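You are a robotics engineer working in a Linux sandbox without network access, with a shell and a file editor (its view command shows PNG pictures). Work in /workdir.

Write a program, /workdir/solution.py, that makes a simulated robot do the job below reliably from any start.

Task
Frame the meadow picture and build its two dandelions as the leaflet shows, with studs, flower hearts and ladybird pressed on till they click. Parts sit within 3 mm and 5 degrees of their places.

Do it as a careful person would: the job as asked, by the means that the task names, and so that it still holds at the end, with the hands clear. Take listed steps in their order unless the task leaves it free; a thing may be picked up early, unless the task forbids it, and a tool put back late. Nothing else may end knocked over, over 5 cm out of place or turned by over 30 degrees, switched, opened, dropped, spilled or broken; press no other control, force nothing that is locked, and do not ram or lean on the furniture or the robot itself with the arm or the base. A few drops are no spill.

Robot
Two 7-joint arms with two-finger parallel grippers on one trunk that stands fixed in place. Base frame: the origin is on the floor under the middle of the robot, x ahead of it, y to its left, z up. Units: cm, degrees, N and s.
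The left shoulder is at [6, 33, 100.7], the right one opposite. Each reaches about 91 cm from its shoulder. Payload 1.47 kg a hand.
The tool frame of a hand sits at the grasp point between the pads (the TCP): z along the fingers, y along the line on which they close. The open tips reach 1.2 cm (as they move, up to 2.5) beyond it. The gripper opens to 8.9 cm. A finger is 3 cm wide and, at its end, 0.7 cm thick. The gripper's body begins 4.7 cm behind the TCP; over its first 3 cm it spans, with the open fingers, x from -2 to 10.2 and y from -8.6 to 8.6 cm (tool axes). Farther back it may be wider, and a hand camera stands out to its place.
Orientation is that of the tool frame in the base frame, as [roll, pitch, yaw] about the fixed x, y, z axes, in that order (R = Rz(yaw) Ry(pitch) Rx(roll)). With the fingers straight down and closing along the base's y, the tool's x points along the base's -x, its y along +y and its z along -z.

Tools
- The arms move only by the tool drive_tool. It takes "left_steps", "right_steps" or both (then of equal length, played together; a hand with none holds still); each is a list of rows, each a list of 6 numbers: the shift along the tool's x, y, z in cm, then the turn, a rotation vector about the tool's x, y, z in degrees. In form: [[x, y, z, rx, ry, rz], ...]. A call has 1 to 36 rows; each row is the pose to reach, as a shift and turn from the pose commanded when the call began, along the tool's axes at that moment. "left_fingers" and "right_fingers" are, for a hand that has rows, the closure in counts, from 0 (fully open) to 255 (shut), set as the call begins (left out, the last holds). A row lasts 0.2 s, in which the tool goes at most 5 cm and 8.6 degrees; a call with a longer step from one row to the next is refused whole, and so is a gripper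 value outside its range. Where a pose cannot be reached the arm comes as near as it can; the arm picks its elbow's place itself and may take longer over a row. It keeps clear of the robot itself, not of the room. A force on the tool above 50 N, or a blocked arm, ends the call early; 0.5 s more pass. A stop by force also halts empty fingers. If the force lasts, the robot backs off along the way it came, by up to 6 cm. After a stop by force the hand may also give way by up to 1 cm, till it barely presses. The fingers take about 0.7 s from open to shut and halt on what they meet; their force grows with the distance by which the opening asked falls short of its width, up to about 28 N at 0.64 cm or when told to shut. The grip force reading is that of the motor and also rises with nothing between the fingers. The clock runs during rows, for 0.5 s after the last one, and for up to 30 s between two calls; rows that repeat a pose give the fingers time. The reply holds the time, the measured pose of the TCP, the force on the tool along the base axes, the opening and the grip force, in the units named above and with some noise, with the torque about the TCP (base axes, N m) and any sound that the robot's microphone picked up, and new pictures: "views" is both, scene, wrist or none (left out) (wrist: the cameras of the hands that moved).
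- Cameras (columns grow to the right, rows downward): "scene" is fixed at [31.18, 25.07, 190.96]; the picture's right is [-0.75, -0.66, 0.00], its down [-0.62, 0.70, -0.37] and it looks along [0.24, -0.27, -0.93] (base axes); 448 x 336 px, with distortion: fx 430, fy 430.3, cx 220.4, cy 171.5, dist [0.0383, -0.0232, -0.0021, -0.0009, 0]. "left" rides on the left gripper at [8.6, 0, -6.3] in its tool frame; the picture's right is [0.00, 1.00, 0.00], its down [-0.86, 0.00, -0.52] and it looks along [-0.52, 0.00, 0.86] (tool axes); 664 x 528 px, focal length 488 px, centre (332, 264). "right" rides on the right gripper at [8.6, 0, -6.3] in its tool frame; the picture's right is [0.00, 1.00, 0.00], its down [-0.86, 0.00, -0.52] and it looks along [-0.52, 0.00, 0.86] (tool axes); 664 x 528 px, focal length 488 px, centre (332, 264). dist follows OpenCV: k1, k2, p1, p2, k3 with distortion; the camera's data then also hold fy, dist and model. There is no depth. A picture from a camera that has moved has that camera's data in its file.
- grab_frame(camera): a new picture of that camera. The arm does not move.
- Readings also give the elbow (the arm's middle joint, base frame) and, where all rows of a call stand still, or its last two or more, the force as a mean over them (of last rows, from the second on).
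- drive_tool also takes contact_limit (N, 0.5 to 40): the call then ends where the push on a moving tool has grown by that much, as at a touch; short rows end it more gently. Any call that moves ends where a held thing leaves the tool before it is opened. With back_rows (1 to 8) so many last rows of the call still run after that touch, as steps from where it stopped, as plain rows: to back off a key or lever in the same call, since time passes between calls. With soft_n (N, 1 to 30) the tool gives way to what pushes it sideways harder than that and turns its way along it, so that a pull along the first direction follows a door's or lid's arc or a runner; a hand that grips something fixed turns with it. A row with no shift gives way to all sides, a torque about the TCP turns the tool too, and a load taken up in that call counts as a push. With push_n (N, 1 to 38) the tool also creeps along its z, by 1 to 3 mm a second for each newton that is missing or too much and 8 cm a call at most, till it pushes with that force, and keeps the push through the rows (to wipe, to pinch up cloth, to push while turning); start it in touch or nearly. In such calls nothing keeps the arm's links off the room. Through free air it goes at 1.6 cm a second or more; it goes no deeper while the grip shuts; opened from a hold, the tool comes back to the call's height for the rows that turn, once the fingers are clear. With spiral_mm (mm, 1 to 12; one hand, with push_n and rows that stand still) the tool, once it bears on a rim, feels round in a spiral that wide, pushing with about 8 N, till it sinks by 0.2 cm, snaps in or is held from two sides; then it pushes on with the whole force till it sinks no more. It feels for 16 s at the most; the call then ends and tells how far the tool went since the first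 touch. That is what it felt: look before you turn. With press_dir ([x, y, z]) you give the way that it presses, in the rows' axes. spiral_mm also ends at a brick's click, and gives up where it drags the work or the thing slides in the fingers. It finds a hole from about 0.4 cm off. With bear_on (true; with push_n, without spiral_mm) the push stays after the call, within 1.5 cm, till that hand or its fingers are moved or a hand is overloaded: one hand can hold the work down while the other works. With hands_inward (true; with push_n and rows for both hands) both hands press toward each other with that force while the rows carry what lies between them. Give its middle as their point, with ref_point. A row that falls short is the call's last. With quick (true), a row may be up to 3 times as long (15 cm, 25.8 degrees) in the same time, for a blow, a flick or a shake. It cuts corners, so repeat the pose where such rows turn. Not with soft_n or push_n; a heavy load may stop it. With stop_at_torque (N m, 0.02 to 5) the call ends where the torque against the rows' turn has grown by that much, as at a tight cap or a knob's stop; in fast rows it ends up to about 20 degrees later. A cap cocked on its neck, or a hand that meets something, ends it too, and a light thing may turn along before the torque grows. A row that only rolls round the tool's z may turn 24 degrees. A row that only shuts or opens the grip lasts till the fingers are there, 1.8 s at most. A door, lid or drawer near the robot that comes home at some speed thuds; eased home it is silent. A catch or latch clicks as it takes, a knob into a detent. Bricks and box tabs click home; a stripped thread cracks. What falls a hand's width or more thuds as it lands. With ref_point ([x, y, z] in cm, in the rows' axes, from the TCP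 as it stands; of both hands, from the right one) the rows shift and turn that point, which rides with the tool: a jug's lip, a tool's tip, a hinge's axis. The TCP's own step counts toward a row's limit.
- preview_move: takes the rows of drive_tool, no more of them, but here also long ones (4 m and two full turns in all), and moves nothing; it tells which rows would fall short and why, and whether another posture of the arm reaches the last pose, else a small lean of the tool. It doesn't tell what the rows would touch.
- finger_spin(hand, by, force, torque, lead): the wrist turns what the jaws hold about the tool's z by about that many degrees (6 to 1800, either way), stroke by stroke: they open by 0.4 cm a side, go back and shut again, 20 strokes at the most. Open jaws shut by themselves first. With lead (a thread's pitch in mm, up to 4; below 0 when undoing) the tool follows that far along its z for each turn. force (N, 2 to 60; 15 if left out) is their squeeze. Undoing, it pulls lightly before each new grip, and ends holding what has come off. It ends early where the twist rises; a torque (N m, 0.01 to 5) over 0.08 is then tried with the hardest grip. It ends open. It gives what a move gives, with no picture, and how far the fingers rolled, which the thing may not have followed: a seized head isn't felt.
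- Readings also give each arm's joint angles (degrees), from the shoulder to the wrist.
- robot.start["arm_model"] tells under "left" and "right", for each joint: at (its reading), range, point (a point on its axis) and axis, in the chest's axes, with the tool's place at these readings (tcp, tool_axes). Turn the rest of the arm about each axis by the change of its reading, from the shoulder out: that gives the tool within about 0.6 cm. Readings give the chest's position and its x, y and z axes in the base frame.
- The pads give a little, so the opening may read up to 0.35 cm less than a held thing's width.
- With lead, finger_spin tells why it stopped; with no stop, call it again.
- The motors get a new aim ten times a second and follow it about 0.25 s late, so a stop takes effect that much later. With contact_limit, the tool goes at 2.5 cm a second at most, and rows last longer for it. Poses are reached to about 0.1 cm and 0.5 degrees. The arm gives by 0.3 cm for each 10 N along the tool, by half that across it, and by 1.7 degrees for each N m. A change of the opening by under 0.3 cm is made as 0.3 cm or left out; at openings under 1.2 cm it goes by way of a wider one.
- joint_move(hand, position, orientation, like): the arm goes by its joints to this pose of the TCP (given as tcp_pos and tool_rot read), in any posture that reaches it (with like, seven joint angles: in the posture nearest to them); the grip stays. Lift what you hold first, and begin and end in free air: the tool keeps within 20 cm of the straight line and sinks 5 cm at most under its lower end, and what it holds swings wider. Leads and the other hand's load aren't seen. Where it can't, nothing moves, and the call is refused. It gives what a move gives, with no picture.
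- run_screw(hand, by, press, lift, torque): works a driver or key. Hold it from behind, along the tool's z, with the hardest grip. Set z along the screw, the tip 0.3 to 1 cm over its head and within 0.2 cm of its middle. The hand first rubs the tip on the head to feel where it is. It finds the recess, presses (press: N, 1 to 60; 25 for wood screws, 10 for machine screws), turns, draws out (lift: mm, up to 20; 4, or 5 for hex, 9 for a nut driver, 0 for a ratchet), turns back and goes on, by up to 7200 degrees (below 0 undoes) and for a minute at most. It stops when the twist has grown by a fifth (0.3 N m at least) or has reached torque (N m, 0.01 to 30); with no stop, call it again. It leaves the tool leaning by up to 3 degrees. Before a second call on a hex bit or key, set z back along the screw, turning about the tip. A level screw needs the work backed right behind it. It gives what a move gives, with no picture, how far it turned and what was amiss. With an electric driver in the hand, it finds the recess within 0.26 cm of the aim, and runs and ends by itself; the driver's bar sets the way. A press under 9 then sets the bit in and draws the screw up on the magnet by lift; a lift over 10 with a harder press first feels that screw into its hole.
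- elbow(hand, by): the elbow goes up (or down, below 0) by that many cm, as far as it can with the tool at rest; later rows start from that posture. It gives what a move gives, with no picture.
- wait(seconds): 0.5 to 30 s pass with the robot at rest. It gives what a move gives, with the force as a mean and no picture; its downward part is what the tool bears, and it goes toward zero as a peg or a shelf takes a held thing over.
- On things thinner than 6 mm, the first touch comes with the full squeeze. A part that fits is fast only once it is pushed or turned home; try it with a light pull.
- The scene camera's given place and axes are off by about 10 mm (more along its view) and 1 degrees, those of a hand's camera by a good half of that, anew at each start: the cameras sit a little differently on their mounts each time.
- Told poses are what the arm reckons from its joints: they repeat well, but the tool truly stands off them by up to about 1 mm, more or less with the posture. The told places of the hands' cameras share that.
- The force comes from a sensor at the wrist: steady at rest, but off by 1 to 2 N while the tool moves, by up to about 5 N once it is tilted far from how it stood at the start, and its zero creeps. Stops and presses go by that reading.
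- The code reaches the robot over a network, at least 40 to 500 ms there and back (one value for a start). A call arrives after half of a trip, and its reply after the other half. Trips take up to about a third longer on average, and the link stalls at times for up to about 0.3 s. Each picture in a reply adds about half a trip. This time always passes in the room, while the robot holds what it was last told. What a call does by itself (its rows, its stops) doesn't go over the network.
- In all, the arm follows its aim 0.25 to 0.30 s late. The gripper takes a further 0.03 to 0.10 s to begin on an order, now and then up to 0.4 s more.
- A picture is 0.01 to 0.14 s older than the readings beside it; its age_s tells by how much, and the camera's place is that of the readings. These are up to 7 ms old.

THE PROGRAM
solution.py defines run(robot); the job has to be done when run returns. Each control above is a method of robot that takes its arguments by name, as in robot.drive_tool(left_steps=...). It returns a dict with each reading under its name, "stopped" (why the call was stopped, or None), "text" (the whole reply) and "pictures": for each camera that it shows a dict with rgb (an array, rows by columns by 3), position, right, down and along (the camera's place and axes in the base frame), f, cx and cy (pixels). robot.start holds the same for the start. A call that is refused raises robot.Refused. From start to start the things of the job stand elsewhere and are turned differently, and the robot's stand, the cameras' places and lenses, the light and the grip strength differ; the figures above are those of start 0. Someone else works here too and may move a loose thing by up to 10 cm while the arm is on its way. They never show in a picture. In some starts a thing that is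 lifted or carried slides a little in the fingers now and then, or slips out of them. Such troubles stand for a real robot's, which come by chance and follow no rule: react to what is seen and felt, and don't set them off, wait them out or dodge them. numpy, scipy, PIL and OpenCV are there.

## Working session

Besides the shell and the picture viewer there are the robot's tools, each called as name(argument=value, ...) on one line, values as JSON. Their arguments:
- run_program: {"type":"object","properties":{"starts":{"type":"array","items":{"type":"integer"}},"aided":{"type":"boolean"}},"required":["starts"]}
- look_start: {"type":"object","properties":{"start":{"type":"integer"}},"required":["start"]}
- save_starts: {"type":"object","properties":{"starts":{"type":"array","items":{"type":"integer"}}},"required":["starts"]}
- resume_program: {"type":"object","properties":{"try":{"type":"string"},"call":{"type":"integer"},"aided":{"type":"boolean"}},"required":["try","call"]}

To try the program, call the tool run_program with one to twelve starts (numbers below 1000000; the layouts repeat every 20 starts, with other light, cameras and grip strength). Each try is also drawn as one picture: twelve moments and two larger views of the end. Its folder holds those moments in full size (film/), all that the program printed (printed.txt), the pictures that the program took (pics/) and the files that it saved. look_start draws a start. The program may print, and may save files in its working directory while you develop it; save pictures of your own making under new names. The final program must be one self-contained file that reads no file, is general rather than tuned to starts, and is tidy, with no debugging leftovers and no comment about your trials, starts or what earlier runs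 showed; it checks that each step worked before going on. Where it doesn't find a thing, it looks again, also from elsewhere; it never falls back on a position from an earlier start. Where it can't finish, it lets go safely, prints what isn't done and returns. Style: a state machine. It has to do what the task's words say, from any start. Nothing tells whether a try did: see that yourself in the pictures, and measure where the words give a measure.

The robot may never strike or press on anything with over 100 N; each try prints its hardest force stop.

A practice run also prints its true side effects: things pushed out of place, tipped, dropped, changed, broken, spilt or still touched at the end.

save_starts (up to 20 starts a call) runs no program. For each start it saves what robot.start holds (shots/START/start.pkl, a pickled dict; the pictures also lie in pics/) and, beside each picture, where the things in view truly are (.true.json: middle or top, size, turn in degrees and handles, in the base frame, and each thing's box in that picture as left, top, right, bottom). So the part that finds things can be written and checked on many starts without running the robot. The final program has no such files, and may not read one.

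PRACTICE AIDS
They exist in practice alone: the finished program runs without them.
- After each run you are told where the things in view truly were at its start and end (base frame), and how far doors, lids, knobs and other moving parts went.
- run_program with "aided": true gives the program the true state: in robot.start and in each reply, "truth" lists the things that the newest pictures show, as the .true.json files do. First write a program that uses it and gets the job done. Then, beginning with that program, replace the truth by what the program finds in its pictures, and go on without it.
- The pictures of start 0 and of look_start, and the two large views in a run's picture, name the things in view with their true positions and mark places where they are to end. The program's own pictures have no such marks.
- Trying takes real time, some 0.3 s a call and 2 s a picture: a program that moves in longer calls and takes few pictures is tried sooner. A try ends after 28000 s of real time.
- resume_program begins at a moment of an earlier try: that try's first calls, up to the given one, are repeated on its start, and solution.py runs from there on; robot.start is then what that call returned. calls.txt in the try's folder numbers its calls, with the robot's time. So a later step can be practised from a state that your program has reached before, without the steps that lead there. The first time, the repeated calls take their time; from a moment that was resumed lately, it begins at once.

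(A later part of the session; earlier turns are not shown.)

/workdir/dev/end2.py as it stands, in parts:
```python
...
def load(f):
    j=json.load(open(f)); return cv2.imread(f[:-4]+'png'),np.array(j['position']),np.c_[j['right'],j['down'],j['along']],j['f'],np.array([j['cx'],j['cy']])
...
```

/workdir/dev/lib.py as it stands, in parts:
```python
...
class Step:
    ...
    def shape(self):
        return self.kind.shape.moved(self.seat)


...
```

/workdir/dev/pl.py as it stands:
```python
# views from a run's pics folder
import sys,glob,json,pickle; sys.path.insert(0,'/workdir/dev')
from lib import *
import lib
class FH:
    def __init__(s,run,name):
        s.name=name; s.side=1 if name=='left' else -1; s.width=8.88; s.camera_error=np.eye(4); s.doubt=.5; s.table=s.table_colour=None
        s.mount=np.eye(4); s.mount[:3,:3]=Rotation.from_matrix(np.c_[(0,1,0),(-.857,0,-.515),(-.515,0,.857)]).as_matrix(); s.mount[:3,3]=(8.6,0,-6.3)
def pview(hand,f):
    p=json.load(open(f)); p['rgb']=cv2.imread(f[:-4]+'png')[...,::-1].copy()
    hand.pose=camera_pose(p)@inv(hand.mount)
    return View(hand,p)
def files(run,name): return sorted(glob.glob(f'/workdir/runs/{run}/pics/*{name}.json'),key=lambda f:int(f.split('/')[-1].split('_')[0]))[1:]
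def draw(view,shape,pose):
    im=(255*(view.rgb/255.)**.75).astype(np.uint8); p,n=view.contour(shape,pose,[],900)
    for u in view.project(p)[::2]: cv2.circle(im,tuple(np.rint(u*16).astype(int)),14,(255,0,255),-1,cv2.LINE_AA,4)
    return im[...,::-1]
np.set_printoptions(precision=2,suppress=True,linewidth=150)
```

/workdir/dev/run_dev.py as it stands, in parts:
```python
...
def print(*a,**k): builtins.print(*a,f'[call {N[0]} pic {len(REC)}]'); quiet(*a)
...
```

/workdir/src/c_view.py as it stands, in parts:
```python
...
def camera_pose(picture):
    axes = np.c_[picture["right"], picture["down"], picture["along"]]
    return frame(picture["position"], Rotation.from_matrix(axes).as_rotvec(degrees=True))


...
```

View /workdir/v/s1.png

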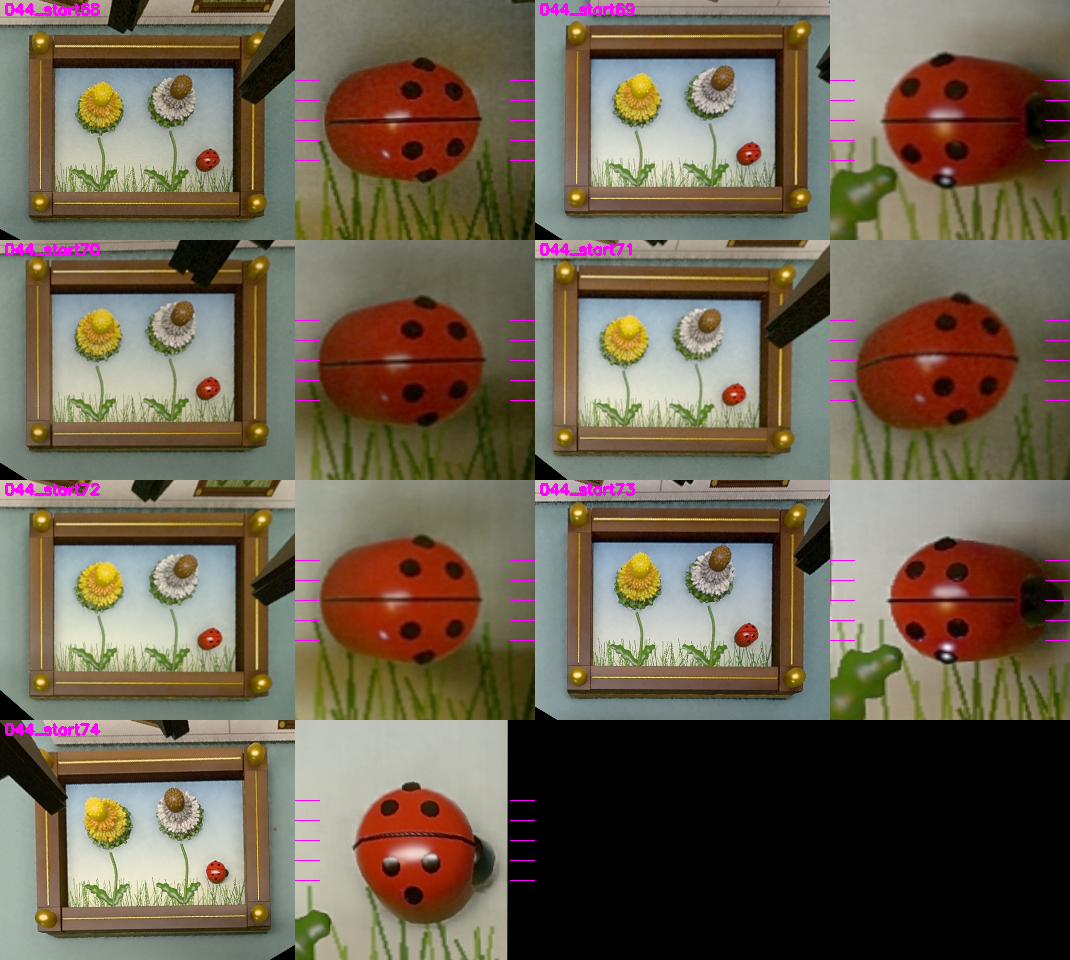

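run_program(starts=[75,76,77,78,79,80,81,82])

```text
start 75: the program ran to its end; ended at 1003 s after 497 calls; force stops 0; side effects: none; picture: runs/045_start75/film.png
truly, at the start (base frame, cm): long frame rail middle [46.6, 2.2, 74.9], turned -89.0 degrees; short frame rail middle [66.2, -17.1, 74.9], turned 5.0 degrees; long frame rail middle [52.9, -0.7, 74.9], turned -92.0 degrees; short frame rail middle [70.3, -31.4, 74.9], turned 130.0 degrees; calyx middle [48.8, 32.6, 74.4], turned -28.0 degrees; wide petal ring middle [67.0, 30.1, 74.4], turned -162.0 degrees; small petal ring middle [56.6, 23.3, 74.4], turned -89.0 degrees; calyx middle [86.7, 30.9, 74.4], turned -112.0 degrees; wide petal ring middle [69.3, 20.9, 74.4], turned -133.0 degrees; small petal ring middle [43.6, 24.9, 74.4], turned 160.0 degrees; corner stud middle [58.1, -27.9, 74.7], turned 19.0 degrees; corner stud middle [54.0, -31.4, 74.7], turned 163.0 degrees; corner stud middle [44.1, -36.1, 74.7], turned 144.0 degrees; corner stud middle [54.2, -22.0, 74.7], turned 30.0 degrees; flower heart middle [55.4, 36.2, 74.7], turned -34.0 degrees; flower heart middle [41.3, 11.6, 74.7], turned 9.0 degrees
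truly, at the end (base frame, cm): long frame rail middle [75.3, 1.5, 76.1], turned 90.0 degrees; short frame rail middle [66.6, -10.1, 76.1], turned 0.0 degrees; long frame rail middle [58.0, 1.6, 76.1], turned -90.0 degrees; short frame rail middle [66.6, 13.2, 76.1], turned -180.0 degrees; calyx middle [68.8, 6.7, 76.1], turned -72.0 degrees; wide petal ring middle [68.7, 6.7, 77.0], turned -177.0 degrees; small petal ring middle [68.8, 6.7, 77.9], turned -104.0 degrees; calyx middle [69.6, -1.5, 76.1], turned -126.0 degrees; wide petal ring middle [69.6, -1.5, 77.0], turned -148.0 degrees; small petal ring middle [69.6, -1.5, 77.9], turned 145.0 degrees; corner stud middle [75.3, -10.2, 77.7], turned 34.0 degrees; corner stud middle [57.9, 13.2, 77.7], turned -153.0 degrees; corner stud middle [75.3, 13.2, 77.7], turned -155.0 degrees; corner stud middle [57.9, -10.2, 77.7], turned 47.0 degrees; flower heart middle [68.8, 6.7, 79.2], turned -64.0 degrees; flower heart middle [69.6, -1.5, 79.2], turned 9.0 degrees
The picture is finished.

start 76: the program ran to its end; ended at 898 s after 454 calls; force stops 0; side effects: none; picture: runs/045_start76/film.png
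truly, at the start (base frame, cm): long frame rail middle [41.2, 5.2, 74.9], turned 87.0 degrees; short frame rail middle [59.7, -19.6, 74.9], turned 0.0 degrees; long frame rail middle [47.8, -3.0, 74.9], turned -85.0 degrees; short frame rail middle [69.3, -36.2, 74.9], turned -83.0 degrees; calyx middle [66.5, 20.4, 74.4], turned 16.0 degrees; wide petal ring middle [44.2, 29.2, 74.4], turned 31.0 degrees; small petal ring middle [56.0, 20.9, 74.4], turned 32.0 degrees; calyx middle [79.0, 33.6, 74.4], turned 24.0 degrees; wide petal ring middle [75.3, 24.6, 74.4], turned 105.0 degrees; small petal ring middle [65.5, 30.4, 74.4], turned 106.0 degrees; corner stud middle [46.2, -33.1, 74.7], turned 65.0 degrees; corner stud middle [49.6, -27.6, 74.7], turned 171.0 degrees; corner stud middle [53.6, -32.9, 74.7], turned -177.0 degrees; corner stud middle [40.7, -34.2, 74.7], turned -168.0 degrees; flower heart middle [42.3, 40.3, 74.7], turned -37.0 degrees; flower heart middle [50.1, 17.3, 74.7], turned 44.0 degrees
truly, at the end (base frame, cm): long frame rail middle [70.3, -3.2, 76.1], turned -90.0 degrees; short frame rail middle [61.6, -14.9, 76.1], turned 0.0 degrees; long frame rail middle [52.9, -3.4, 76.1], turned -90.0 degrees; short frame rail middle [61.5, 8.5, 76.1], turned 1.0 degrees; calyx middle [63.8, 2.0, 76.1], turned 1.0 degrees; wide petal ring middle [63.7, 2.0, 77.0], turned 16.0 degrees; small petal ring middle [63.7, 1.9, 77.9], turned 17.0 degrees; calyx middle [64.5, -6.2, 76.1], turned 9.0 degrees; wide petal ring middle [64.6, -6.2, 77.0], turned 76.0 degrees; small petal ring middle [64.6, -6.2, 77.9], turned 76.0 degrees; corner stud middle [52.8, 8.4, 77.7], turned 112.0 degrees; corner stud middle [52.9, -15.0, 77.7], turned -178.0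 degrees; corner stud middle [70.3, -14.9, 77.7], turned -162.0 degrees; corner stud middle [70.2, 8.5, 77.7], turned -121.0 degrees; flower heart middle [63.7, 2.0, 79.2], turned -82.0 degrees; flower heart middle [64.6, -6.2, 79.2], turned 30.0 degrees
The picture is finished.

start 77: the program ran to its end; ended at 866 s after 488 calls; force stops 0; side effects: none; picture: runs/045_start77/film.png
truly, at the start (base frame, cm): long frame rail middle [46.1, -8.5, 74.9], turned -90.0 degrees; short frame rail middle [69.0, -46.0, 74.9], turned -64.0 degrees; long frame rail middle [52.9, -6.8, 74.9], turned -89.0 degrees; short frame rail middle [67.2, -32.8, 74.9], turned 0.0 degrees; calyx middle [65.5, 12.8, 74.4], turned 75.0 degrees; wide petal ring middle [81.3, 22.0, 74.4], turned -23.0 degrees; small petal ring middle [55.5, 22.8, 74.4], turned -88.0 degrees; calyx middle [73.4, 10.3, 74.4], turned -178.0 degrees; wide petal ring middle [62.4, 30.8, 74.4], turned -102.0 degrees; small petal ring middle [44.2, 13.6, 74.4], turned 167.0 degrees; corner stud middle [49.0, -39.0, 74.7], turned -76.0 degrees; corner stud middle [47.0, -25.7, 74.7], turned -69.0 degrees; corner stud middle [41.0, -4.7, 74.7], turned 143.0 degrees; corner stud middle [52.5, -30.2, 74.7], turned -112.0 degrees; flower heart middle [51.4, 14.2, 74.7], turned -160.0 degrees; flower heart middle [51.9, 28.9, 74.7], turned 68.0 degrees
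truly, at the end (base frame, cm): long frame rail middle [75.3, -8.4, 76.1], turned 90.0 degrees; short frame rail middle [66.6, 3.3, 76.1], turned 0.0 degrees; long frame rail middle [58.0, -8.4, 76.1], turned -90.0 degrees; short frame rail middle [66.7, -20.1, 76.1], turned 0.0 degrees; calyx middle [68.8, -3.2, 76.1], turned 76.0 degrees; wide petal ring middle [68.8, -3.2, 77.0], turned -53.0 degrees; small petal ring middle [68.8, -3.2, 77.9], turned -105.0 degrees; calyx middle [69.7, -11.3, 76.1], turned -133.0 degrees; wide petal ring middle [69.7, -11.4, 77.0], turned -134.0 degrees; small petal ring middle [69.6, -11.4, 77.9], turned 151.0 degrees; corner stud middle [75.3, 3.4, 77.7], turned -36.0 degrees; corner stud middle [58.0, -20.0, 77.7], turned -52.0 degrees; corner stud middle [57.9, 3.4, 77.7], turned 143.0 degrees; corner stud middle [75.4, -20.0, 77.7], turned -97.0 degrees; flower heart middle [68.8, -3.1, 79.2], turned -145.0 degrees; flower heart middle [69.7, -11.3, 79.2], turned 39.0 degrees
ALIGN: stopped in row 4 (right hand): the held thing left the tool; the commanded pose is now the measured one
The picture is finished.

start 78: the program ran to its end; ended at 837 s after 462 calls; force stops 0; side effects: none; picture: runs/045_start78/film.png
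truly, at the start (base frame, cm): long frame rail middle [41.4, -9.7, 74.9], turned 96.0 degrees; short frame rail middle [56.5, -21.5, 74.9], turned -178.0 degrees; long frame rail middle [47.1, -3.2, 74.9], turned -91.0 degrees; short frame rail middle [65.8, -28.1, 74.9], turned 179.0 degrees; calyx middle [57.2, 17.5, 74.4], turned -39.0 degrees; wide petal ring middle [67.2, 19.3, 74.4], turned 162.0 degrees; small petal ring middle [76.7, 26.7, 74.4], turned -46.0 degrees; calyx middle [68.3, 29.9, 74.4], turned 153.0 degrees; wide petal ring middle [46.3, 16.2, 74.4], turned 144.0 degrees; small petal ring middle [46.2, 26.0, 74.4], turned 8.0 degrees; corner stud middle [74.5, -35.5, 74.7], turned -114.0 degrees; corner stud middle [56.6, -36.6, 74.7], turned 84.0 degrees; corner stud middle [39.8, 8.7, 74.7], turned -121.0 degrees; corner stud middle [50.5, -31.1, 74.7], turned -134.0 degrees; flower heart middle [49.0, 35.0, 74.7], turned -72.0 degrees; flower heart middle [58.1, 25.7, 74.7], turned 11.0 degrees
truly, at the end (base frame, cm): long frame rail middle [70.2, -3.7, 76.1], turned -90.0 degrees; short frame rail middle [61.6, -15.5, 76.1], turned 180.0 degrees; long frame rail middle [52.9, -3.7, 76.1], turned -90.0 degrees; short frame rail middle [61.5, 8.0, 76.1], turned 0.0 degrees; calyx middle [63.7, 1.4, 76.1], turned -69.0 degrees; wide petal ring middle [63.7, 1.4, 77.0], turned 147.0 degrees; small petal ring middle [63.7, 1.4, 77.9], turned -76.0 degrees; calyx middle [64.5, -6.8, 76.1], turned 123.0 degrees; wide petal ring middle [64.5, -6.8, 77.0], turned 128.0 degrees; small petal ring middle [64.5, -6.8, 77.9], turned -22.0 degrees; corner stud middle [70.2, -15.4, 77.7], turned -68.0 degrees; corner stud middle [70.2, 8.0, 77.7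], turned 114.0 degrees; corner stud middle [52.8, 8.0, 77.7], turned -134.0 degrees; corner stud middle [52.8, -15.4, 77.7], turned -118.0 degrees; flower heart middle [63.7, 1.5, 79.2], turned -162.0 degrees; flower heart middle [64.5, -6.7, 79.2], turned -19.0 degrees
The picture is finished.

start 79: the program ran to its end; ended at 1037 s after 544 calls; force stops 0; side effects: none; picture: runs/045_start79/film.png
truly, at the start (base frame, cm): long frame rail middle [46.1, -8.5, 74.9], turned -90.0 degrees; short frame rail middle [67.4, -26.0, 74.9], turned 1.0 degrees; long frame rail middle [52.2, -9.9, 74.9], turned -93.0 degrees; short frame rail middle [65.1, -32.5, 74.9], turned 2.0 degrees; calyx middle [70.4, 11.1, 74.4], turned 118.0 degrees; wide petal ring middle [59.4, 12.6, 74.4], turned -101.0 degrees; small petal ring middle [66.0, 31.8, 74.4], turned -135.0 degrees; calyx middle [74.3, 27.6, 74.4], turned 57.0 degrees; wide petal ring middle [49.0, 29.8, 74.4], turned -172.0 degrees; small petal ring middle [51.3, 17.0, 74.4], turned -7.0 degrees; corner stud middle [73.4, -40.1, 74.7], turned -110.0 degrees; corner stud middle [48.6, -28.7, 74.7], turned -54.0 degrees; corner stud middle [50.1, 7.5, 74.7], turned -173.0 degrees; corner stud middle [43.2, -31.6, 74.7], turned 161.0 degrees; flower heart middle [44.2, 11.0, 74.7], turned 143.0 degrees; flower heart middle [59.2, 27.5, 74.7], turned -110.0 degrees
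truly, at the end (base frame, cm): long frame rail middle [75.4, -8.4, 76.1], turned 91.0 degrees; short frame rail middle [66.8, -20.1, 76.1], turned 0.0 degrees; long frame rail middle [58.1, -8.4, 76.1], turned -90.0 degrees; short frame rail middle [66.6, 3.3, 76.1], turned 1.0 degrees; calyx middle [68.9, -3.2, 76.1], turned 60.0 degrees; wide petal ring middle [68.9, -3.2, 77.0], turned -115.0 degrees; small petal ring middle [68.9, -3.2, 77.9], turned -164.0 degrees; calyx middle [69.7, -11.4, 76.1], turned 42.0 degrees; wide petal ring middle [69.7, -11.3, 77.0], turned 158.0 degrees; small petal ring middle [69.7, -11.3, 77.9], turned -22.0 degrees; corner stud middle [75.5, -20.0, 77.7], turned -94.0 degrees; corner stud middle [58.1, -20.1, 77.7], turned -40.0 degrees; corner stud middle [57.9, 3.3, 77.7], turned -172.0 degrees; corner stud middle [75.3, 3.4, 77.7], turned -168.0 degrees; flower heart middle [68.9, -3.2, 79.2], turned 172.0 degrees; flower heart middle [69.7, -11.4, 79.2], turned 143.0 degrees
ALIGN: stopped (left hand): the held thing left the tool; the commanded pose is now the measured one
The picture is finished.

start 80: the program ran to its end; ended at 957 s after 477 calls; force stops 0; side effects: none; picture: runs/045_start80/film.png
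truly, at the start (base frame, cm): long frame rail middle [46.1, 1.5, 74.9], turned -90.0 degrees; short frame rail middle [78.2, -31.9, 74.9], turned 98.0 degrees; long frame rail middle [52.2, -1.7, 74.9], turned -95.0 degrees; short frame rail middle [59.9, -36.0, 74.9], turned 91.0 degrees; calyx middle [58.3, 29.6, 74.4], turned -48.0 degrees; wide petal ring middle [52.0, 21.1, 74.4], turned -24.0 degrees; small petal ring middle [69.1, 24.2, 74.4], turned 82.0 degrees; calyx middle [76.1, 34.0, 74.4], turned 49.0 degrees; wide petal ring middle [61.0, 20.1, 74.4], turned -55.0 degrees; small petal ring middle [81.2, 26.6, 74.4], turned -8.0 degrees; corner stud middle [65.0, -24.3, 74.7], turned -154.0 degrees; corner stud middle [45.5, -31.3, 74.7], turned -47.0 degrees; corner stud middle [45.7, -22.6, 74.7], turned -114.0 degrees; corner stud middle [67.2, -33.1, 74.7], turned 20.0 degrees; flower heart middle [66.8, 39.1, 74.7], turned -75.0 degrees; flower heart middle [45.6, 20.0, 74.7], turned 61.0 degrees
truly, at the end (base frame, cm): long frame rail middle [75.3, 1.3, 76.1], turned 90.0 degrees; short frame rail middle [66.6, 13.0, 76.1], turned 180.0 degrees; long frame rail middle [58.0, 1.4, 76.1], turned -90.0 degrees; short frame rail middle [66.6, -10.4, 76.1], turned 180.0 degrees; calyx middle [68.8, 6.5, 76.1], turned -92.0 degrees; wide petal ring middle [68.8, 6.5, 77.0], turned -39.0 degrees; small petal ring middle [68.8, 6.5, 77.9], turned 51.0 degrees; calyx middle [69.6, -1.8, 76.1], turned 33.0 degrees; wide petal ring middle [69.6, -1.8, 77.0], turned -85.0 degrees; small petal ring middle [69.6, -1.7, 77.9], turned -39.0 degrees; corner stud middle [75.3, -10.4, 77.7], turned -138.0 degrees; corner stud middle [57.9, 13.0, 77.7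], turned -2.0 degrees; corner stud middle [57.9, -10.4, 77.7], turned -99.0 degrees; corner stud middle [75.3, 13.0, 77.7], turned 65.0 degrees; flower heart middle [68.8, 6.5, 79.2], turned -104.0 degrees; flower heart middle [69.6, -1.7, 79.2], turned -14.0 degrees
The picture is finished.

start 81: the program ran to its end; ended at 924 s after 491 calls; force stops 0; side effects: none; picture: runs/045_start81/film.png
truly, at the start (base frame, cm): long frame rail middle [40.8, -1.0, 74.9], turned 99.0 degrees; short frame rail middle [53.5, -21.8, 74.9], turned -13.0 degrees; long frame rail middle [47.6, -0.3, 74.9], turned -88.0 degrees; short frame rail middle [55.3, -28.7, 74.9], turned 180.0 degrees; calyx middle [83.1, 28.0, 74.4], turned 8.0 degrees; wide petal ring middle [66.2, 33.2, 74.4], turned -83.0 degrees; small petal ring middle [63.7, 14.5, 74.4], turned -111.0 degrees; calyx middle [50.2, 32.0, 74.4], turned 101.0 degrees; wide petal ring middle [51.4, 19.3, 74.4], turned 22.0 degrees; small petal ring middle [75.0, 25.3, 74.4], turned 77.0 degrees; corner stud middle [41.7, -35.7, 74.7], turned 145.0 degrees; corner stud middle [44.4, -40.3, 74.7], turned 161.0 degrees; corner stud middle [75.3, -29.3, 74.7], turned -58.0 degrees; corner stud middle [50.2, -34.0, 74.7], turned 100.0 degrees; flower heart middle [38.2, 18.8, 74.7], turned -172.0 degrees; flower heart middle [59.2, 29.6, 74.7], turned -115.0 degrees
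truly, at the end (base frame, cm): long frame rail middle [70.2, -3.5, 76.1], turned 90.0 degrees; short frame rail middle [61.6, -15.2, 76.1], turned 0.0 degrees; long frame rail middle [52.9, -3.4, 76.1], turned -90.0 degrees; short frame rail middle [61.6, 8.3, 76.1], turned -180.0 degrees; calyx middle [64.6, -6.5, 76.1], turned -7.0 degrees; wide petal ring middle [63.8, 1.7, 77.0], turned -113.0 degrees; small petal ring middle [63.7, 1.7, 77.9], turned -126.0 degrees; calyx middle [63.8, 1.7, 76.1], turned 57.0 degrees; wide petal ring middle [64.6, -6.5, 77.0], turned 8.0 degrees; small petal ring middle [64.5, -6.5, 77.9], turned 47.0 degrees; corner stud middle [52.8, 8.2, 77.7], turned -170.0 degrees; corner stud middle [70.2, 8.2, 77.7], turned -154.0 degrees; corner stud middle [70.3, -15.2, 77.7], turned -43.0 degrees; corner stud middle [52.9, -15.2, 77.7], turned 116.0 degrees; flower heart middle [63.7, 1.7, 79.2], turned 173.0 degrees; flower heart middle [64.6, -6.5, 79.2], turned -144.0 degrees
PICK: the long rail is not where it was
The picture is finished.

start 82: the program ran to its end; ended at 1034 s after 546 calls; force stops 0; side effects: none; picture: runs/045_start82/film.png
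truly, at the start (base frame, cm): long frame rail middle [55.6, -4.8, 74.9], turned 90.0 degrees; short frame rail middle [76.2, -22.0, 74.9], turned 7.0 degrees; long frame rail middle [61.5, -2.9, 74.9], turned 92.0 degrees; short frame rail middle [77.2, -27.8, 74.9], turned 0.0 degrees; calyx middle [84.1, 15.5, 74.4], turned -89.0 degrees; wide petal ring middle [60.9, 26.4, 74.4], turned 77.0 degrees; small petal ring middle [61.4, 17.8, 74.4], turned 43.0 degrees; calyx middle [70.5, 32.9, 74.4], turned 150.0 degrees; wide petal ring middle [80.4, 28.4, 74.4], turned 163.0 degrees; small petal ring middle [74.7, 18.5, 74.4], turned 108.0 degrees; corner stud middle [63.1, -31.5, 74.7], turned 44.0 degrees; corner stud middle [76.6, -35.9, 74.7], turned 65.0 degrees; corner stud middle [64.0, -43.1, 74.7], turned 13.0 degrees; corner stud middle [60.3, -20.5, 74.7], turned 154.0 degrees; flower heart middle [54.3, 13.9, 74.7], turned -139.0 degrees; flower heart middle [69.7, 15.6, 74.7], turned -7.0 degrees
truly, at the end (base frame, cm): long frame rail middle [85.3, -3.4, 76.1], turned -90.0 degrees; short frame rail middle [76.6, -15.1, 76.1], turned 0.0 degrees; long frame rail middle [68.0, -3.4, 76.1], turned 90.0 degrees; short frame rail middle [76.6, 8.2, 76.1], turned 0.0 degrees; calyx middle [79.6, -6.4, 76.1], turned -89.0 degrees; wide petal ring middle [78.8, 1.8, 77.0], turned 63.0 degrees; small petal ring middle [78.7, 1.8, 77.9], turned 29.0 degrees; calyx middle [78.8, 1.8, 76.1], turned 120.0 degrees; wide petal ring middle [79.6, -6.4, 77.0], turned 134.0 degrees; small petal ring middle [79.6, -6.4, 77.9], turned 94.0 degrees; corner stud middle [85.3, -15.1, 77.7], turned 58.0 degrees; corner stud middle [67.9, 8.3, 77.7], turned 110.0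 degrees; corner stud middle [85.3, 8.3, 77.7], turned 95.0 degrees; corner stud middle [67.9, -15.1, 77.7], turned 152.0 degrees; flower heart middle [78.8, 1.8, 79.2], turned 116.0 degrees; flower heart middle [79.6, -6.4, 79.2], turned -22.0 degrees
PICK: the long rail is not where it was
The picture is finished.
```

run_program(starts=[83,84,85,86,87,88,89,90])

```text
start 83: the program ran to its end; ended at 994 s after 522 calls; force stops 0; side effects: none; picture: runs/046_start83/film.png
truly, at the start (base frame, cm): long frame rail middle [46.6, -1.7, 74.9], turned -90.0 degrees; short frame rail middle [68.6, -21.7, 74.9], turned 12.0 degrees; long frame rail middle [52.4, 2.3, 74.9], turned -88.0 degrees; short frame rail middle [78.6, -34.0, 74.9], turned -30.0 degrees; calyx middle [61.8, 15.1, 74.4], turned 0.0 degrees; wide petal ring middle [43.8, 28.7, 74.4], turned -132.0 degrees; small petal ring middle [53.6, 19.0, 74.4], turned 174.0 degrees; calyx middle [70.6, 15.0, 74.4], turned 101.0 degrees; wide petal ring middle [54.8, 36.3, 74.4], turned 127.0 degrees; small petal ring middle [60.1, 22.2, 74.4], turned -179.0 degrees; corner stud middle [45.8, -27.4, 74.7], turned 10.0 degrees; corner stud middle [59.5, -33.6, 74.7], turned -22.0 degrees; corner stud middle [54.8, -27.3, 74.7], turned -132.0 degrees; corner stud middle [44.2, -19.0, 74.7], turned 140.0 degrees; flower heart middle [41.8, 18.0, 74.7], turned -179.0 degrees; flower heart middle [47.6, 21.7, 74.7], turned -32.0 degrees
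truly, at the end (base frame, cm): long frame rail middle [75.2, -3.2, 76.1], turned 90.0 degrees; short frame rail middle [66.6, -15.0, 76.1], turned 0.0 degrees; long frame rail middle [57.9, -3.4, 76.1], turned -90.0 degrees; short frame rail middle [66.5, 8.5, 76.1], turned 0.0 degrees; calyx middle [68.7, 2.0, 76.1], turned -119.0 degrees; wide petal ring middle [68.7, 2.0, 77.0], turned -147.0 degrees; small petal ring middle [68.7, 2.0, 77.9], turned 160.0 degrees; calyx middle [69.6, -6.2, 76.1], turned 116.0 degrees; wide petal ring middle [69.5, -6.2, 77.0], turned 98.0 degrees; small petal ring middle [69.6, -6.2, 77.9], turned 154.0 degrees; corner stud middle [57.8, 8.4, 77.7], turned 40.0 degrees; corner stud middle [75.2, 8.5, 77.7], turned 28.0 degrees; corner stud middle [75.3, -14.9, 77.7], turned -117.0 degrees; corner stud middle [57.9, -15.0, 77.7], turned 140.0 degrees; flower heart middle [68.7, 2.0, 79.2], turned 31.0 degrees; flower heart middle [69.6, -6.2, 79.2], turned -47.0 degrees
ALIGN: stopped (left hand): the held thing left the tool; the commanded pose is now the measured one
PICK: the fingers met something at the calyx
ALIGN: stopped (left hand): the held thing left the tool; the commanded pose is now the measured one
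The picture is finished.

start 84: the program ran to its end; ended at 1037 s after 555 calls; force stops 0; side effects: none; picture: runs/046_start84/film.png
truly, at the start (base frame, cm): long frame rail middle [56.1, 1.5, 74.9], turned -90.0 degrees; short frame rail middle [72.4, -31.0, 74.9], turned -13.0 degrees; long frame rail middle [63.3, -0.6, 74.9], turned -91.0 degrees; short frame rail middle [71.3, -19.8, 74.9], turned -13.0 degrees; calyx middle [88.4, 30.5, 74.4], turned 43.0 degrees; wide petal ring middle [72.8, 25.7, 74.4], turned -90.0 degrees; small petal ring middle [58.0, 41.1, 74.4], turned 41.0 degrees; calyx middle [81.7, 20.4, 74.4], turned 21.0 degrees; wide petal ring middle [77.1, 39.2, 74.4], turned -34.0 degrees; small petal ring middle [64.4, 35.5, 74.4], turned -176.0 degrees; corner stud middle [52.0, -7.5, 74.7], turned 2.0 degrees; corner stud middle [56.5, -30.1, 74.7], turned 0.0 degrees; corner stud middle [54.8, -18.4, 74.7], turned 3.0 degrees; corner stud middle [58.6, -24.4, 74.7], turned 92.0 degrees; flower heart middle [68.5, 42.6, 74.7], turned -117.0 degrees; flower heart middle [66.7, 18.1, 74.7], turned 39.0 degrees
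truly, at the end (base frame, cm): long frame rail middle [85.3, 1.4, 76.1], turned 90.0 degrees; short frame rail middle [76.6, 13.2, 76.1], turned 0.0 degrees; long frame rail middle [68.0, 1.4, 76.1], turned -90.0 degrees; short frame rail middle [76.6, -10.2, 76.1], turned 0.0 degrees; calyx middle [79.6, -1.6, 76.1], turned 14.0 degrees; wide petal ring middle [78.8, 6.6, 77.0], turned -105.0 degrees; small petal ring middle [78.7, 6.6, 77.9], turned 11.0 degrees; calyx middle [78.8, 6.6, 76.1], turned 7.0 degrees; wide petal ring middle [79.6, -1.5, 77.0], turned -64.0 degrees; small petal ring middle [79.6, -1.5, 77.9], turned 155.0 degrees; corner stud middle [67.9, 13.2, 77.7], turned -26.0 degrees; corner stud middle [85.3, 13.1, 77.7], turned 75.0 degrees; corner stud middle [67.9, -10.2, 77.7], turned 18.0 degrees; corner stud middle [85.3, -10.3, 77.7], turned 105.0 degrees; flower heart middle [78.8, 6.6, 79.2], turned -146.0 degrees; flower heart middle [79.6, -1.6, 79.2], turned 25.0 degrees
The picture is finished.

start 85: the program ran to its end; ended at 1198 s after 590 calls; force stops 0; side effects: none; picture: runs/046_start85/film.png
truly, at the start (base frame, cm): long frame rail middle [47.0, 6.9, 74.9], turned -90.0 degrees; short frame rail middle [67.2, -17.0, 74.9], turned 0.0 degrees; long frame rail middle [53.0, -5.5, 74.9], turned -92.0 degrees; short frame rail middle [63.7, -30.9, 74.9], turned -92.0 degrees; calyx middle [53.4, 20.7, 74.4], turned -103.0 degrees; wide petal ring middle [70.9, 28.7, 74.4], turned 83.0 degrees; small petal ring middle [45.7, 29.1, 74.4], turned 41.0 degrees; calyx middle [83.9, 30.9, 74.4], turned -90.0 degrees; wide petal ring middle [67.8, 20.1, 74.4], turned -103.0 degrees; small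 petal ring middle [58.2, 34.4, 74.4], turned -83.0 degrees; corner stud middle [54.0, -35.8, 74.7], turned 173.0 degrees; corner stud middle [43.1, -36.6, 74.7], turned 17.0 degrees; corner stud middle [55.2, -23.2, 74.7], turned -180.0 degrees; corner stud middle [47.8, -15.4, 74.7], turned -39.0 degrees; flower heart middle [63.8, 32.8, 74.7], turned 75.0 degrees; flower heart middle [59.5, 26.9, 74.7], turned -138.0 degrees
truly, at the end (base frame, cm): long frame rail middle [75.3, 1.4, 76.1], turned 90.0 degrees; short frame rail middle [66.6, -10.4, 76.1], turned 0.0 degrees; long frame rail middle [57.9, 1.4, 76.1], turned -90.0 degrees; short frame rail middle [66.5, 13.1, 76.1], turned 0.0 degrees; calyx middle [68.7, 6.5, 76.1], turned -132.0 degrees; wide petal ring middle [68.7, 6.5, 77.0], turned 53.0 degrees; small petal ring middle [68.7, 6.5, 77.9], turned 23.0 degrees; calyx middle [69.6, -1.6, 76.1], turned -98.0 degrees; wide petal ring middle [69.5, -1.7, 77.0], turned -133.0 degrees; small petal ring middle [69.5, -1.7, 77.9], turned -126.0 degrees; corner stud middle [75.2, 13.1, 77.7], turned -144.0 degrees; corner stud middle [57.8, 13.0, 77.7], turned 78.0 degrees; corner stud middle [75.3, -10.3, 77.7], turned -165.0 degrees; corner stud middle [57.9, -10.4, 77.7], turned -39.0 degrees; flower heart middle [68.7, 6.6, 79.2], turned 42.0 degrees; flower heart middle [69.6, -1.6, 79.2], turned -138.0 degrees
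PICK: the fingers met something at the short rail
ALIGN: stopped in row 4 (right hand): the held thing left the tool; the commanded pose is now the measured one
ALIGN: stopped in row 4 (right hand): the held thing left the tool; the commanded pose is now the measured one
ALIGN: stopped (left hand): the held thing left the tool; the commanded pose is now the measured one
The picture is finished.

start 86: the program ran to its end; ended at 891 s after 455 calls; force stops 0; side effects: none; picture: runs/046_start86/film.png
truly, at the start (base frame, cm): long frame rail middle [39.7, 2.7, 74.9], turned -96.0 degrees; short frame rail middle [62.1, -23.3, 74.9], turned 0.0 degrees; long frame rail middle [46.7, -0.4, 74.9], turned -85.0 degrees; short frame rail middle [71.7, -38.7, 74.9], turned 137.0 degrees; calyx middle [78.1, 24.8, 74.4], turned -153.0 degrees; wide petal ring middle [52.7, 30.4, 74.4], turned -174.0 degrees; small petal ring middle [58.1, 14.5, 74.4], turned -176.0 degrees; calyx middle [64.2, 28.5, 74.4], turned 31.0 degrees; wide petal ring middle [68.1, 17.1, 74.4], turned -73.0 degrees; small petal ring middle [39.0, 33.9, 74.4], turned 18.0 degrees; corner stud middle [46.2, -19.7, 74.7], turned -148.0 degrees; corner stud middle [39.7, -20.5, 74.7], turned 27.0 degrees; corner stud middle [51.1, -29.7, 74.7], turned -76.0 degrees; flower heart middle [54.6, 20.8, 74.7], turned 62.0 degrees; flower heart middle [37.9, 25.0, 74.7], turned -155.0 degrees; ladybird button middle [58.2, -39.5, 74.8], turned 54.0 degrees
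truly, at the end (base frame, cm): long frame rail middle [70.3, -3.7, 76.1], turned 90.0 degrees; short frame rail middle [61.6, -15.3, 76.1], turned 0.0 degrees; long frame rail middle [53.0, -3.6, 76.1], turned -90.0 degrees; short frame rail middle [61.7, 8.0, 76.1], turned 180.0 degrees; calyx middle [64.7, -6.7, 76.1], turned 116.0 degrees; wide petal ring middle [63.8, 1.5, 77.0], turned 156.0 degrees; small petal ring middle [63.8, 1.6, 77.9], turned 169.0 degrees; calyx middle [63.8, 1.5, 76.1], turned -13.0 degrees; wide petal ring middle [64.6, -6.7, 77.0], turned -104.0 degrees; small petal ring middle [64.6, -6.7, 77.9], turned -27.0 degrees; corner stud middle [52.9, -15.3, 77.7], turned -148.0 degrees; corner stud middle [52.9, 8.1, 77.7], turned 44.0 degrees; corner stud middle [70.3, -15.4, 77.7], turned -32.0 degrees; corner stud middle [70.3, 8.0, 77.7], turned 70.0 degrees; flower heart middle [63.8, 1.5, 79.2], turned 46.0 degrees; flower heart middle [64.6, -6.7, 79.2], turned -142.0 degrees
The picture is finished.

start 87: the program ran to its end; ended at 998 s after 481 calls; force stops 0; side effects: none; picture: runs/046_start87/film.png
truly, at the start (base frame, cm): long frame rail middle [41.5, 3.6, 74.9], turned 89.0 degrees; short frame rail middle [55.4, -25.3, 74.9], turned 162.0 degrees; long frame rail middle [47.4, -3.3, 74.9], turned -84.0 degrees; short frame rail middle [38.0, -23.9, 74.9], turned 86.0 degrees; calyx middle [66.0, 17.4, 74.4], turned -140.0 degrees; wide petal ring middle [61.6, 28.2, 74.4], turned -141.0 degrees; small petal ring middle [39.8, 21.6, 74.4], turned 122.0 degrees; calyx middle [50.2, 29.6, 74.4], turned -73.0 degrees; wide petal ring middle [54.7, 17.9, 74.4], turned -127.0 degrees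; small petal ring middle [76.4, 25.4, 74.4], turned -174.0 degrees; corner stud middle [49.7, -38.3, 74.7], turned -105.0 degrees; corner stud middle [42.7, -25.5, 74.7], turned 23.0 degrees; corner stud middle [40.1, -38.6, 74.7], turned -27.0 degrees; corner stud middle [54.2, -35.3, 74.7], turned -96.0 degrees; flower heart middle [43.2, 27.6, 74.7], turned -138.0 degrees; flower heart middle [47.6, 21.4, 74.7], turned -147.0 degrees
truly, at the end (base frame, cm): long frame rail middle [70.2, -3.7, 76.1], turned -90.0 degrees; short frame rail middle [61.6, -15.4, 76.1], turned -180.0 degrees; long frame rail middle [53.0, -3.6, 76.1], turned -90.0 degrees; short frame rail middle [61.6, 8.1, 76.1], turned -180.0 degrees; calyx middle [63.8, 1.4, 76.1], turned -124.0 degrees; wide petal ring middle [63.8, 1.5, 77.0], turned -171.0 degrees; small petal ring middle [63.7, 1.5, 77.9], turned 107.0 degrees; calyx middle [64.5, -6.7, 76.1], turned -88.0 degrees; wide petal ring middle [64.6, -6.7, 77.0], turned -142.0 degrees; small petal ring middle [64.6, -6.7, 77.9], turned 156.0 degrees; corner stud middle [52.9, 8.0, 77.7], turned -61.0 degrees; corner stud middle [52.9, -15.4, 77.7], turned 38.0 degrees; corner stud middle [70.3, 8.0, 77.7], turned 16.0 degrees; corner stud middle [70.3, -15.4, 77.7], turned -82.0 degrees; flower heart middle [63.8, 1.5, 79.2], turned 56.0 degrees; flower heart middle [64.6, -6.7, 79.2], turned 167.0 degrees
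PICK: the brown heart is not where it was
The picture is finished.

start 88: the program ran to its end; ended at 989 s after 524 calls; force stops 0; side effects: none; picture: runs/046_start88/film.png
truly, at the start (base frame, cm): long frame rail middle [42.3, 6.6, 74.9], turned 92.0 degrees; short frame rail middle [62.9, -16.0, 74.9], turned 3.0 degrees; long frame rail middle [48.2, -0.6, 74.9], turned -90.0 degrees; short frame rail middle [67.8, -34.4, 74.9], turned 125.0 degrees; calyx middle [40.7, 42.5, 74.4], turned -26.0 degrees; wide petal ring middle [67.5, 30.5, 74.4], turned -61.0 degrees; small petal ring middle [60.6, 31.6, 74.4], turned -175.0 degrees; calyx middle [78.0, 34.7, 74.4], turned 161.0 degrees; wide petal ring middle [65.2, 20.0, 74.4], turned 138.0 degrees; small petal ring middle [57.2, 40.8, 74.4], turned 77.0 degrees; corner stud middle [35.8, 14.3, 74.7], turned -108.0 degrees; corner stud middle [42.1, -28.2, 74.7], turned -37.0 degrees; corner stud middle [41.2, -21.0, 74.7], turned -109.0 degrees; corner stud middle [51.5, -23.5, 74.7], turned 111.0 degrees; flower heart middle [57.6, 22.3, 74.7], turned -123.0 degrees; flower heart middle [51.6, 34.1, 74.7], turned -77.0 degrees
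truly, at the end (base frame, cm): long frame rail middle [70.3, 1.3, 76.1], turned -90.0 degrees; short frame rail middle [61.7, -10.5, 76.1], turned 0.0 degrees; long frame rail middle [53.0, 1.3, 76.1], turned -90.0 degrees; short frame rail middle [61.6, 12.9, 76.1], turned -180.0 degrees; calyx middle [64.6, -1.8, 76.1], turned -71.0 degrees; wide petal ring middle [63.8, 6.4, 77.0], turned -90.0 degrees; small petal ring middle [63.8, 6.4, 77.9], turned 155.0 degrees; calyx middle [63.8, 6.4, 76.1], turned 131.0 degrees; wide petal ring middle [64.6, -1.7, 77.0], turned 130.0 degrees; small petal ring middle [64.6, -1.8, 77.9], turned 32.0 degrees; corner stud middle [52.9, 12.9, 77.7], turned -119.0 degrees; corner stud middle [70.3, 12.9, 77.7], turned -7.0 degrees; corner stud middle [70.3, -10.5, 77.7], turned -79.0 degrees; corner stud middle [52.9, -10.5, 77.7], turned 127.0 degrees; flower heart middle [63.8, 6.4, 79.2], turned 165.0 degrees; flower heart middle [64.6, -1.8, 79.2], turned -121.0 degrees
PICK: the fingers hold 3.69 cm, not a white wide ring
ALIGN: stopped (left hand): the held thing left the tool; the commanded pose is now the measured one
The picture is finished.

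start 89: the program ran to its end; ended at 1074 s after 474 calls; force stops 0; side effects: none; picture: runs/046_start89/film.png
truly, at the start (base frame, cm): long frame rail middle [40.1, 2.6, 74.9], turned -88.0 degrees; short frame rail middle [59.5, -22.7, 74.9], turned -3.0 degrees; long frame rail middle [45.9, 0.9, 74.9], turned -88.0 degrees; short frame rail middle [62.2, -27.8, 74.9], turned 0.0 degrees; calyx middle [74.2, 14.5, 74.4], turned -83.0 degrees; wide petal ring middle [44.3, 20.6, 74.4], turned 7.0 degrees; small petal ring middle [77.8, 21.5, 74.4], turned -150.0 degrees; calyx middle [57.2, 18.7, 74.4], turned 41.0 degrees; wide petal ring middle [48.2, 31.1, 74.4], turned 38.0 degrees; small petal ring middle [59.2, 37.6, 74.4], turned -17.0 degrees; corner stud middle [42.8, -15.1, 74.7], turned -26.0 degrees; corner stud middle [45.4, -38.6, 74.7], turned -101.0 degrees; corner stud middle [52.3, -34.0, 74.7], turned 102.0 degrees; corner stud middle [49.1, -30.0, 74.7], turned -89.0 degrees; flower heart middle [66.1, 32.0, 74.7], turned -44.0 degrees; flower heart middle [64.0, 15.6, 74.7], turned -61.0 degrees
truly, at the end (base frame, cm): long frame rail middle [70.3, -3.7, 76.1], turned 90.0 degrees; short frame rail middle [61.5, -15.3, 76.1], turned 0.0 degrees; long frame rail middle [52.9, -3.6, 76.1], turned -90.0 degrees; short frame rail middle [61.6, 8.1, 76.1], turned 180.0 degrees; calyx middle [64.6, -6.7, 76.1], turned -99.0 degrees; wide petal ring middle [63.8, 1.6, 77.0], turned -9.0 degrees; small petal ring middle [63.8, 1.5, 77.9], turned -180.0 degrees; calyx middle [63.8, 1.5, 76.1], turned 11.0 degrees; wide petal ring middle [64.5, -6.7, 77.0], turned 8.0 degrees; small petal ring middle [64.5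, -6.7, 77.9], turned -58.0 degrees; corner stud middle [52.8, -15.3, 77.7], turned -26.0 degrees; corner stud middle [70.3, 8.0, 77.7], turned -56.0 degrees; corner stud middle [52.9, 8.1, 77.7], turned 148.0 degrees; corner stud middle [70.2, -15.4, 77.7], turned -74.0 degrees; flower heart middle [63.8, 1.5, 79.2], turned -74.0 degrees; flower heart middle [64.6, -6.7, 79.2], turned -76.0 degrees
PICK: the fingers hold 2.32 cm, not a grey small ring
The picture is finished.

start 90: the program ran to its end; ended at 845 s after 455 calls; force stops 0; side effects: none; picture: runs/046_start90/film.png
truly, at the start (base frame, cm): long frame rail middle [40.1, -6.8, 74.9], turned -92.0 degrees; short frame rail middle [50.1, -31.7, 74.9], turned 93.0 degrees; long frame rail middle [47.0, -1.7, 74.9], turned -95.0 degrees; short frame rail middle [71.0, -35.7, 74.9], turned 21.0 degrees; calyx middle [63.8, 24.7, 74.4], turned 164.0 degrees; wide petal ring middle [42.5, 28.5, 74.4], turned -83.0 degrees; small petal ring middle [67.0, 15.9, 74.4], turned -158.0 degrees; calyx middle [61.0, 36.3, 74.4], turned 18.0 degrees; wide petal ring middle [55.4, 19.9, 74.4], turned 80.0 degrees; small petal ring middle [47.5, 16.9, 74.4], turned -12.0 degrees; corner stud middle [61.0, -43.3, 74.7], turned 41.0 degrees; corner stud middle [43.2, -31.2, 74.7], turned 88.0 degrees; corner stud middle [50.5, -47.3, 74.7], turned -25.0 degrees; corner stud middle [45.4, -43.5, 74.7], turned -148.0 degrees; flower heart middle [39.7, 20.2, 74.7], turned 12.0 degrees; flower heart middle [56.7, 29.0, 74.7], turned -82.0 degrees
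truly, at the end (base frame, cm): long frame rail middle [70.4, -3.7, 76.1], turned 90.0 degrees; short frame rail middle [61.6, -15.3, 76.1], turned 180.0 degrees; long frame rail middle [53.0, -3.5, 76.1], turned -90.0 degrees; short frame rail middle [61.7, 8.1, 76.1], turned 180.0 degrees; calyx middle [63.9, 1.5, 76.1], turned 134.0 degrees; wide petal ring middle [63.9, 1.5, 77.0], turned -112.0 degrees; small petal ring middle [63.9, 1.5, 77.9], turned -172.0 degrees; calyx middle [64.6, -6.7, 76.1], turned -12.0 degrees; wide petal ring middle [64.6, -6.7, 77.0], turned 50.0 degrees; small petal ring middle [64.6, -6.7, 77.9], turned -27.0 degrees; corner stud middle [70.3, -15.3, 77.7], turned 70.0 degrees; corner stud middle [52.9, -15.3, 77.7], turned 102.0 degrees; corner stud middle [70.4, 8.1, 77.7], turned 50.0 degrees; corner stud middle [53.0, 8.1, 77.7], turned -89.0 degrees; flower heart middle [63.8, 1.6, 79.2], turned 116.0 degrees; flower heart middle [64.6, -6.6, 79.2], turned -81.0 degrees
The picture is finished.
```

```bash
cd /workdir && python3 dev/end2.py '045_*' '046_*' && python3 -c "
import cv2,numpy as np
im=cv2.imread('v/s1.png'); h=im.shape[0]//2
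cv2.imwrite('v/s1.png',cv2.resize(np.hstack([im[:h],im[h:]]),None,fx=.75,fy=.75,interpolation=cv2.INTER_AREA))"
```

```text
(no output)
```

View /workdir/v/s1.png

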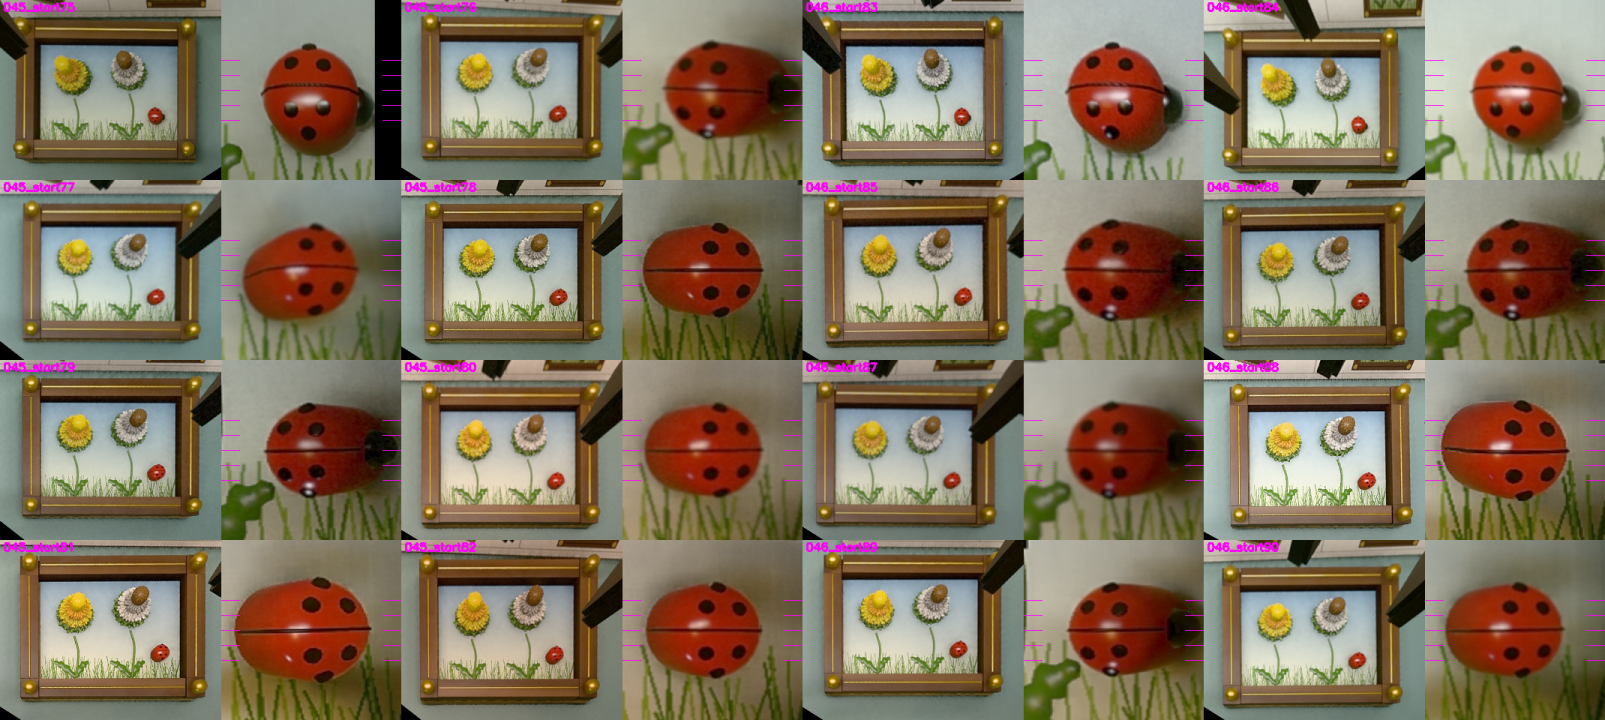

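```bash
cd /workdir && cat > dev/t53.py <<'EOF'
from pl import *
run=sys.argv[1]; a,b=int(sys.argv[2]),int(sys.argv[3])
fs=sorted(glob.glob(f'/workdir/runs/{run}/pics/*t.json'),key=lambda f:int(f.split('/')[-1].split('_')[0]))
if len(sys.argv)<5:
    print([(f.split('/')[-1][:-5],np.round(json.load(open(f))['position']).astype(int).tolist()) for f in fs[a:b]])
else:
    ims=[]
    for f in fs[a:b]:
        im=cv2.resize((255*(cv2.imread(f[:-4]+'png')/255.)**.7).astype(np.uint8),None,fx=.45,fy=.45,interpolation=cv2.INTER_AREA); cv2.putText(im,f.split('/')[-1][:-5],(4,14),0,.5,(255,0,255),2); ims.append(im)
    while len(ims)%4: ims.append(0*ims[0])
    cv2.imwrite('/workdir/v/s1.png',np.vstack([np.hstack(ims[i:i+4]) for i in range(0,len(ims),4)]))
EOF
python3 dev/t53.py 046_start85 20 52
```

```text
[('076_left', [23, 0, 117]), ('081_left', [60, 23, 113]), ('084_left', [35, 29, 117]), ('092_left', [52, -24, 90]), ('097_left', [52, -21, 84]), ('100_left', [55, -14, 90]), ('104_left', [58, -14, 85]), ('108_left', [72, 1, 102]), ('113_left', [47, -5, 90]), ('117_left', [47, -2, 84]), ('123_left', [65, 41, 90]), ('133_left', [58, -10, 91]), ('141_left', [50, -7, 90]), ('147_left', [73, 41, 90]), ('151_left', [70, 41, 84]), ('157_left', [65, 15, 90]), ('160_left', [68, 15, 85]), ('165_left', [77, 4, 104]), ('174_right', [81, -17, 90]), ('184_right', [69, -40, 118]), ('187_right', [74, -15, 124]), ('192_right', [47, -16, 90]), ('197_right', [50, -16, 83]), ('200_right', [49, -13, 90]), ('203_right', [49, -10, 85]), ('208_right', [61, 4, 102]), ('212_right', [64, -17, 90]), ('216_right', [64, -20, 83]), ('224_right', [51, -11, 118]), ('227_right', [75, -30, 123]), ('232_right', [48, -22, 110]), ('234_right', [77, -21, 111])]
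```

```bash
cd /workdir && python3 dev/t53.py 046_start85 37 41 v
```

```text
(no output)
```

View /workdir/v/s1.png

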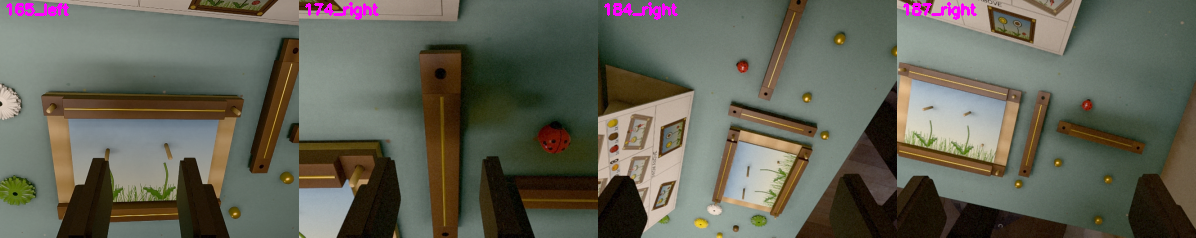

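```bash
cd /workdir && python3 - <<'EOF'
import json,numpy as np
for f,u in (('174',(315,162)),('187',(327,213))):
    j=json.load(open(f'runs/046_start85/pics/{f}_right.json')); R=np.c_[j['right'],j['down'],j['along']]; p=np.array(j['position'])
    d=R@np.r_[(np.array(u)-(332,264))/j['f'],1]; print(f,(p+d*(75.8-p[2])/d[2]).round(1))
EOF
```

```text
174 [ 76.1 -16.5  75.8]
187 [ 69.4 -16.   75.8]
```

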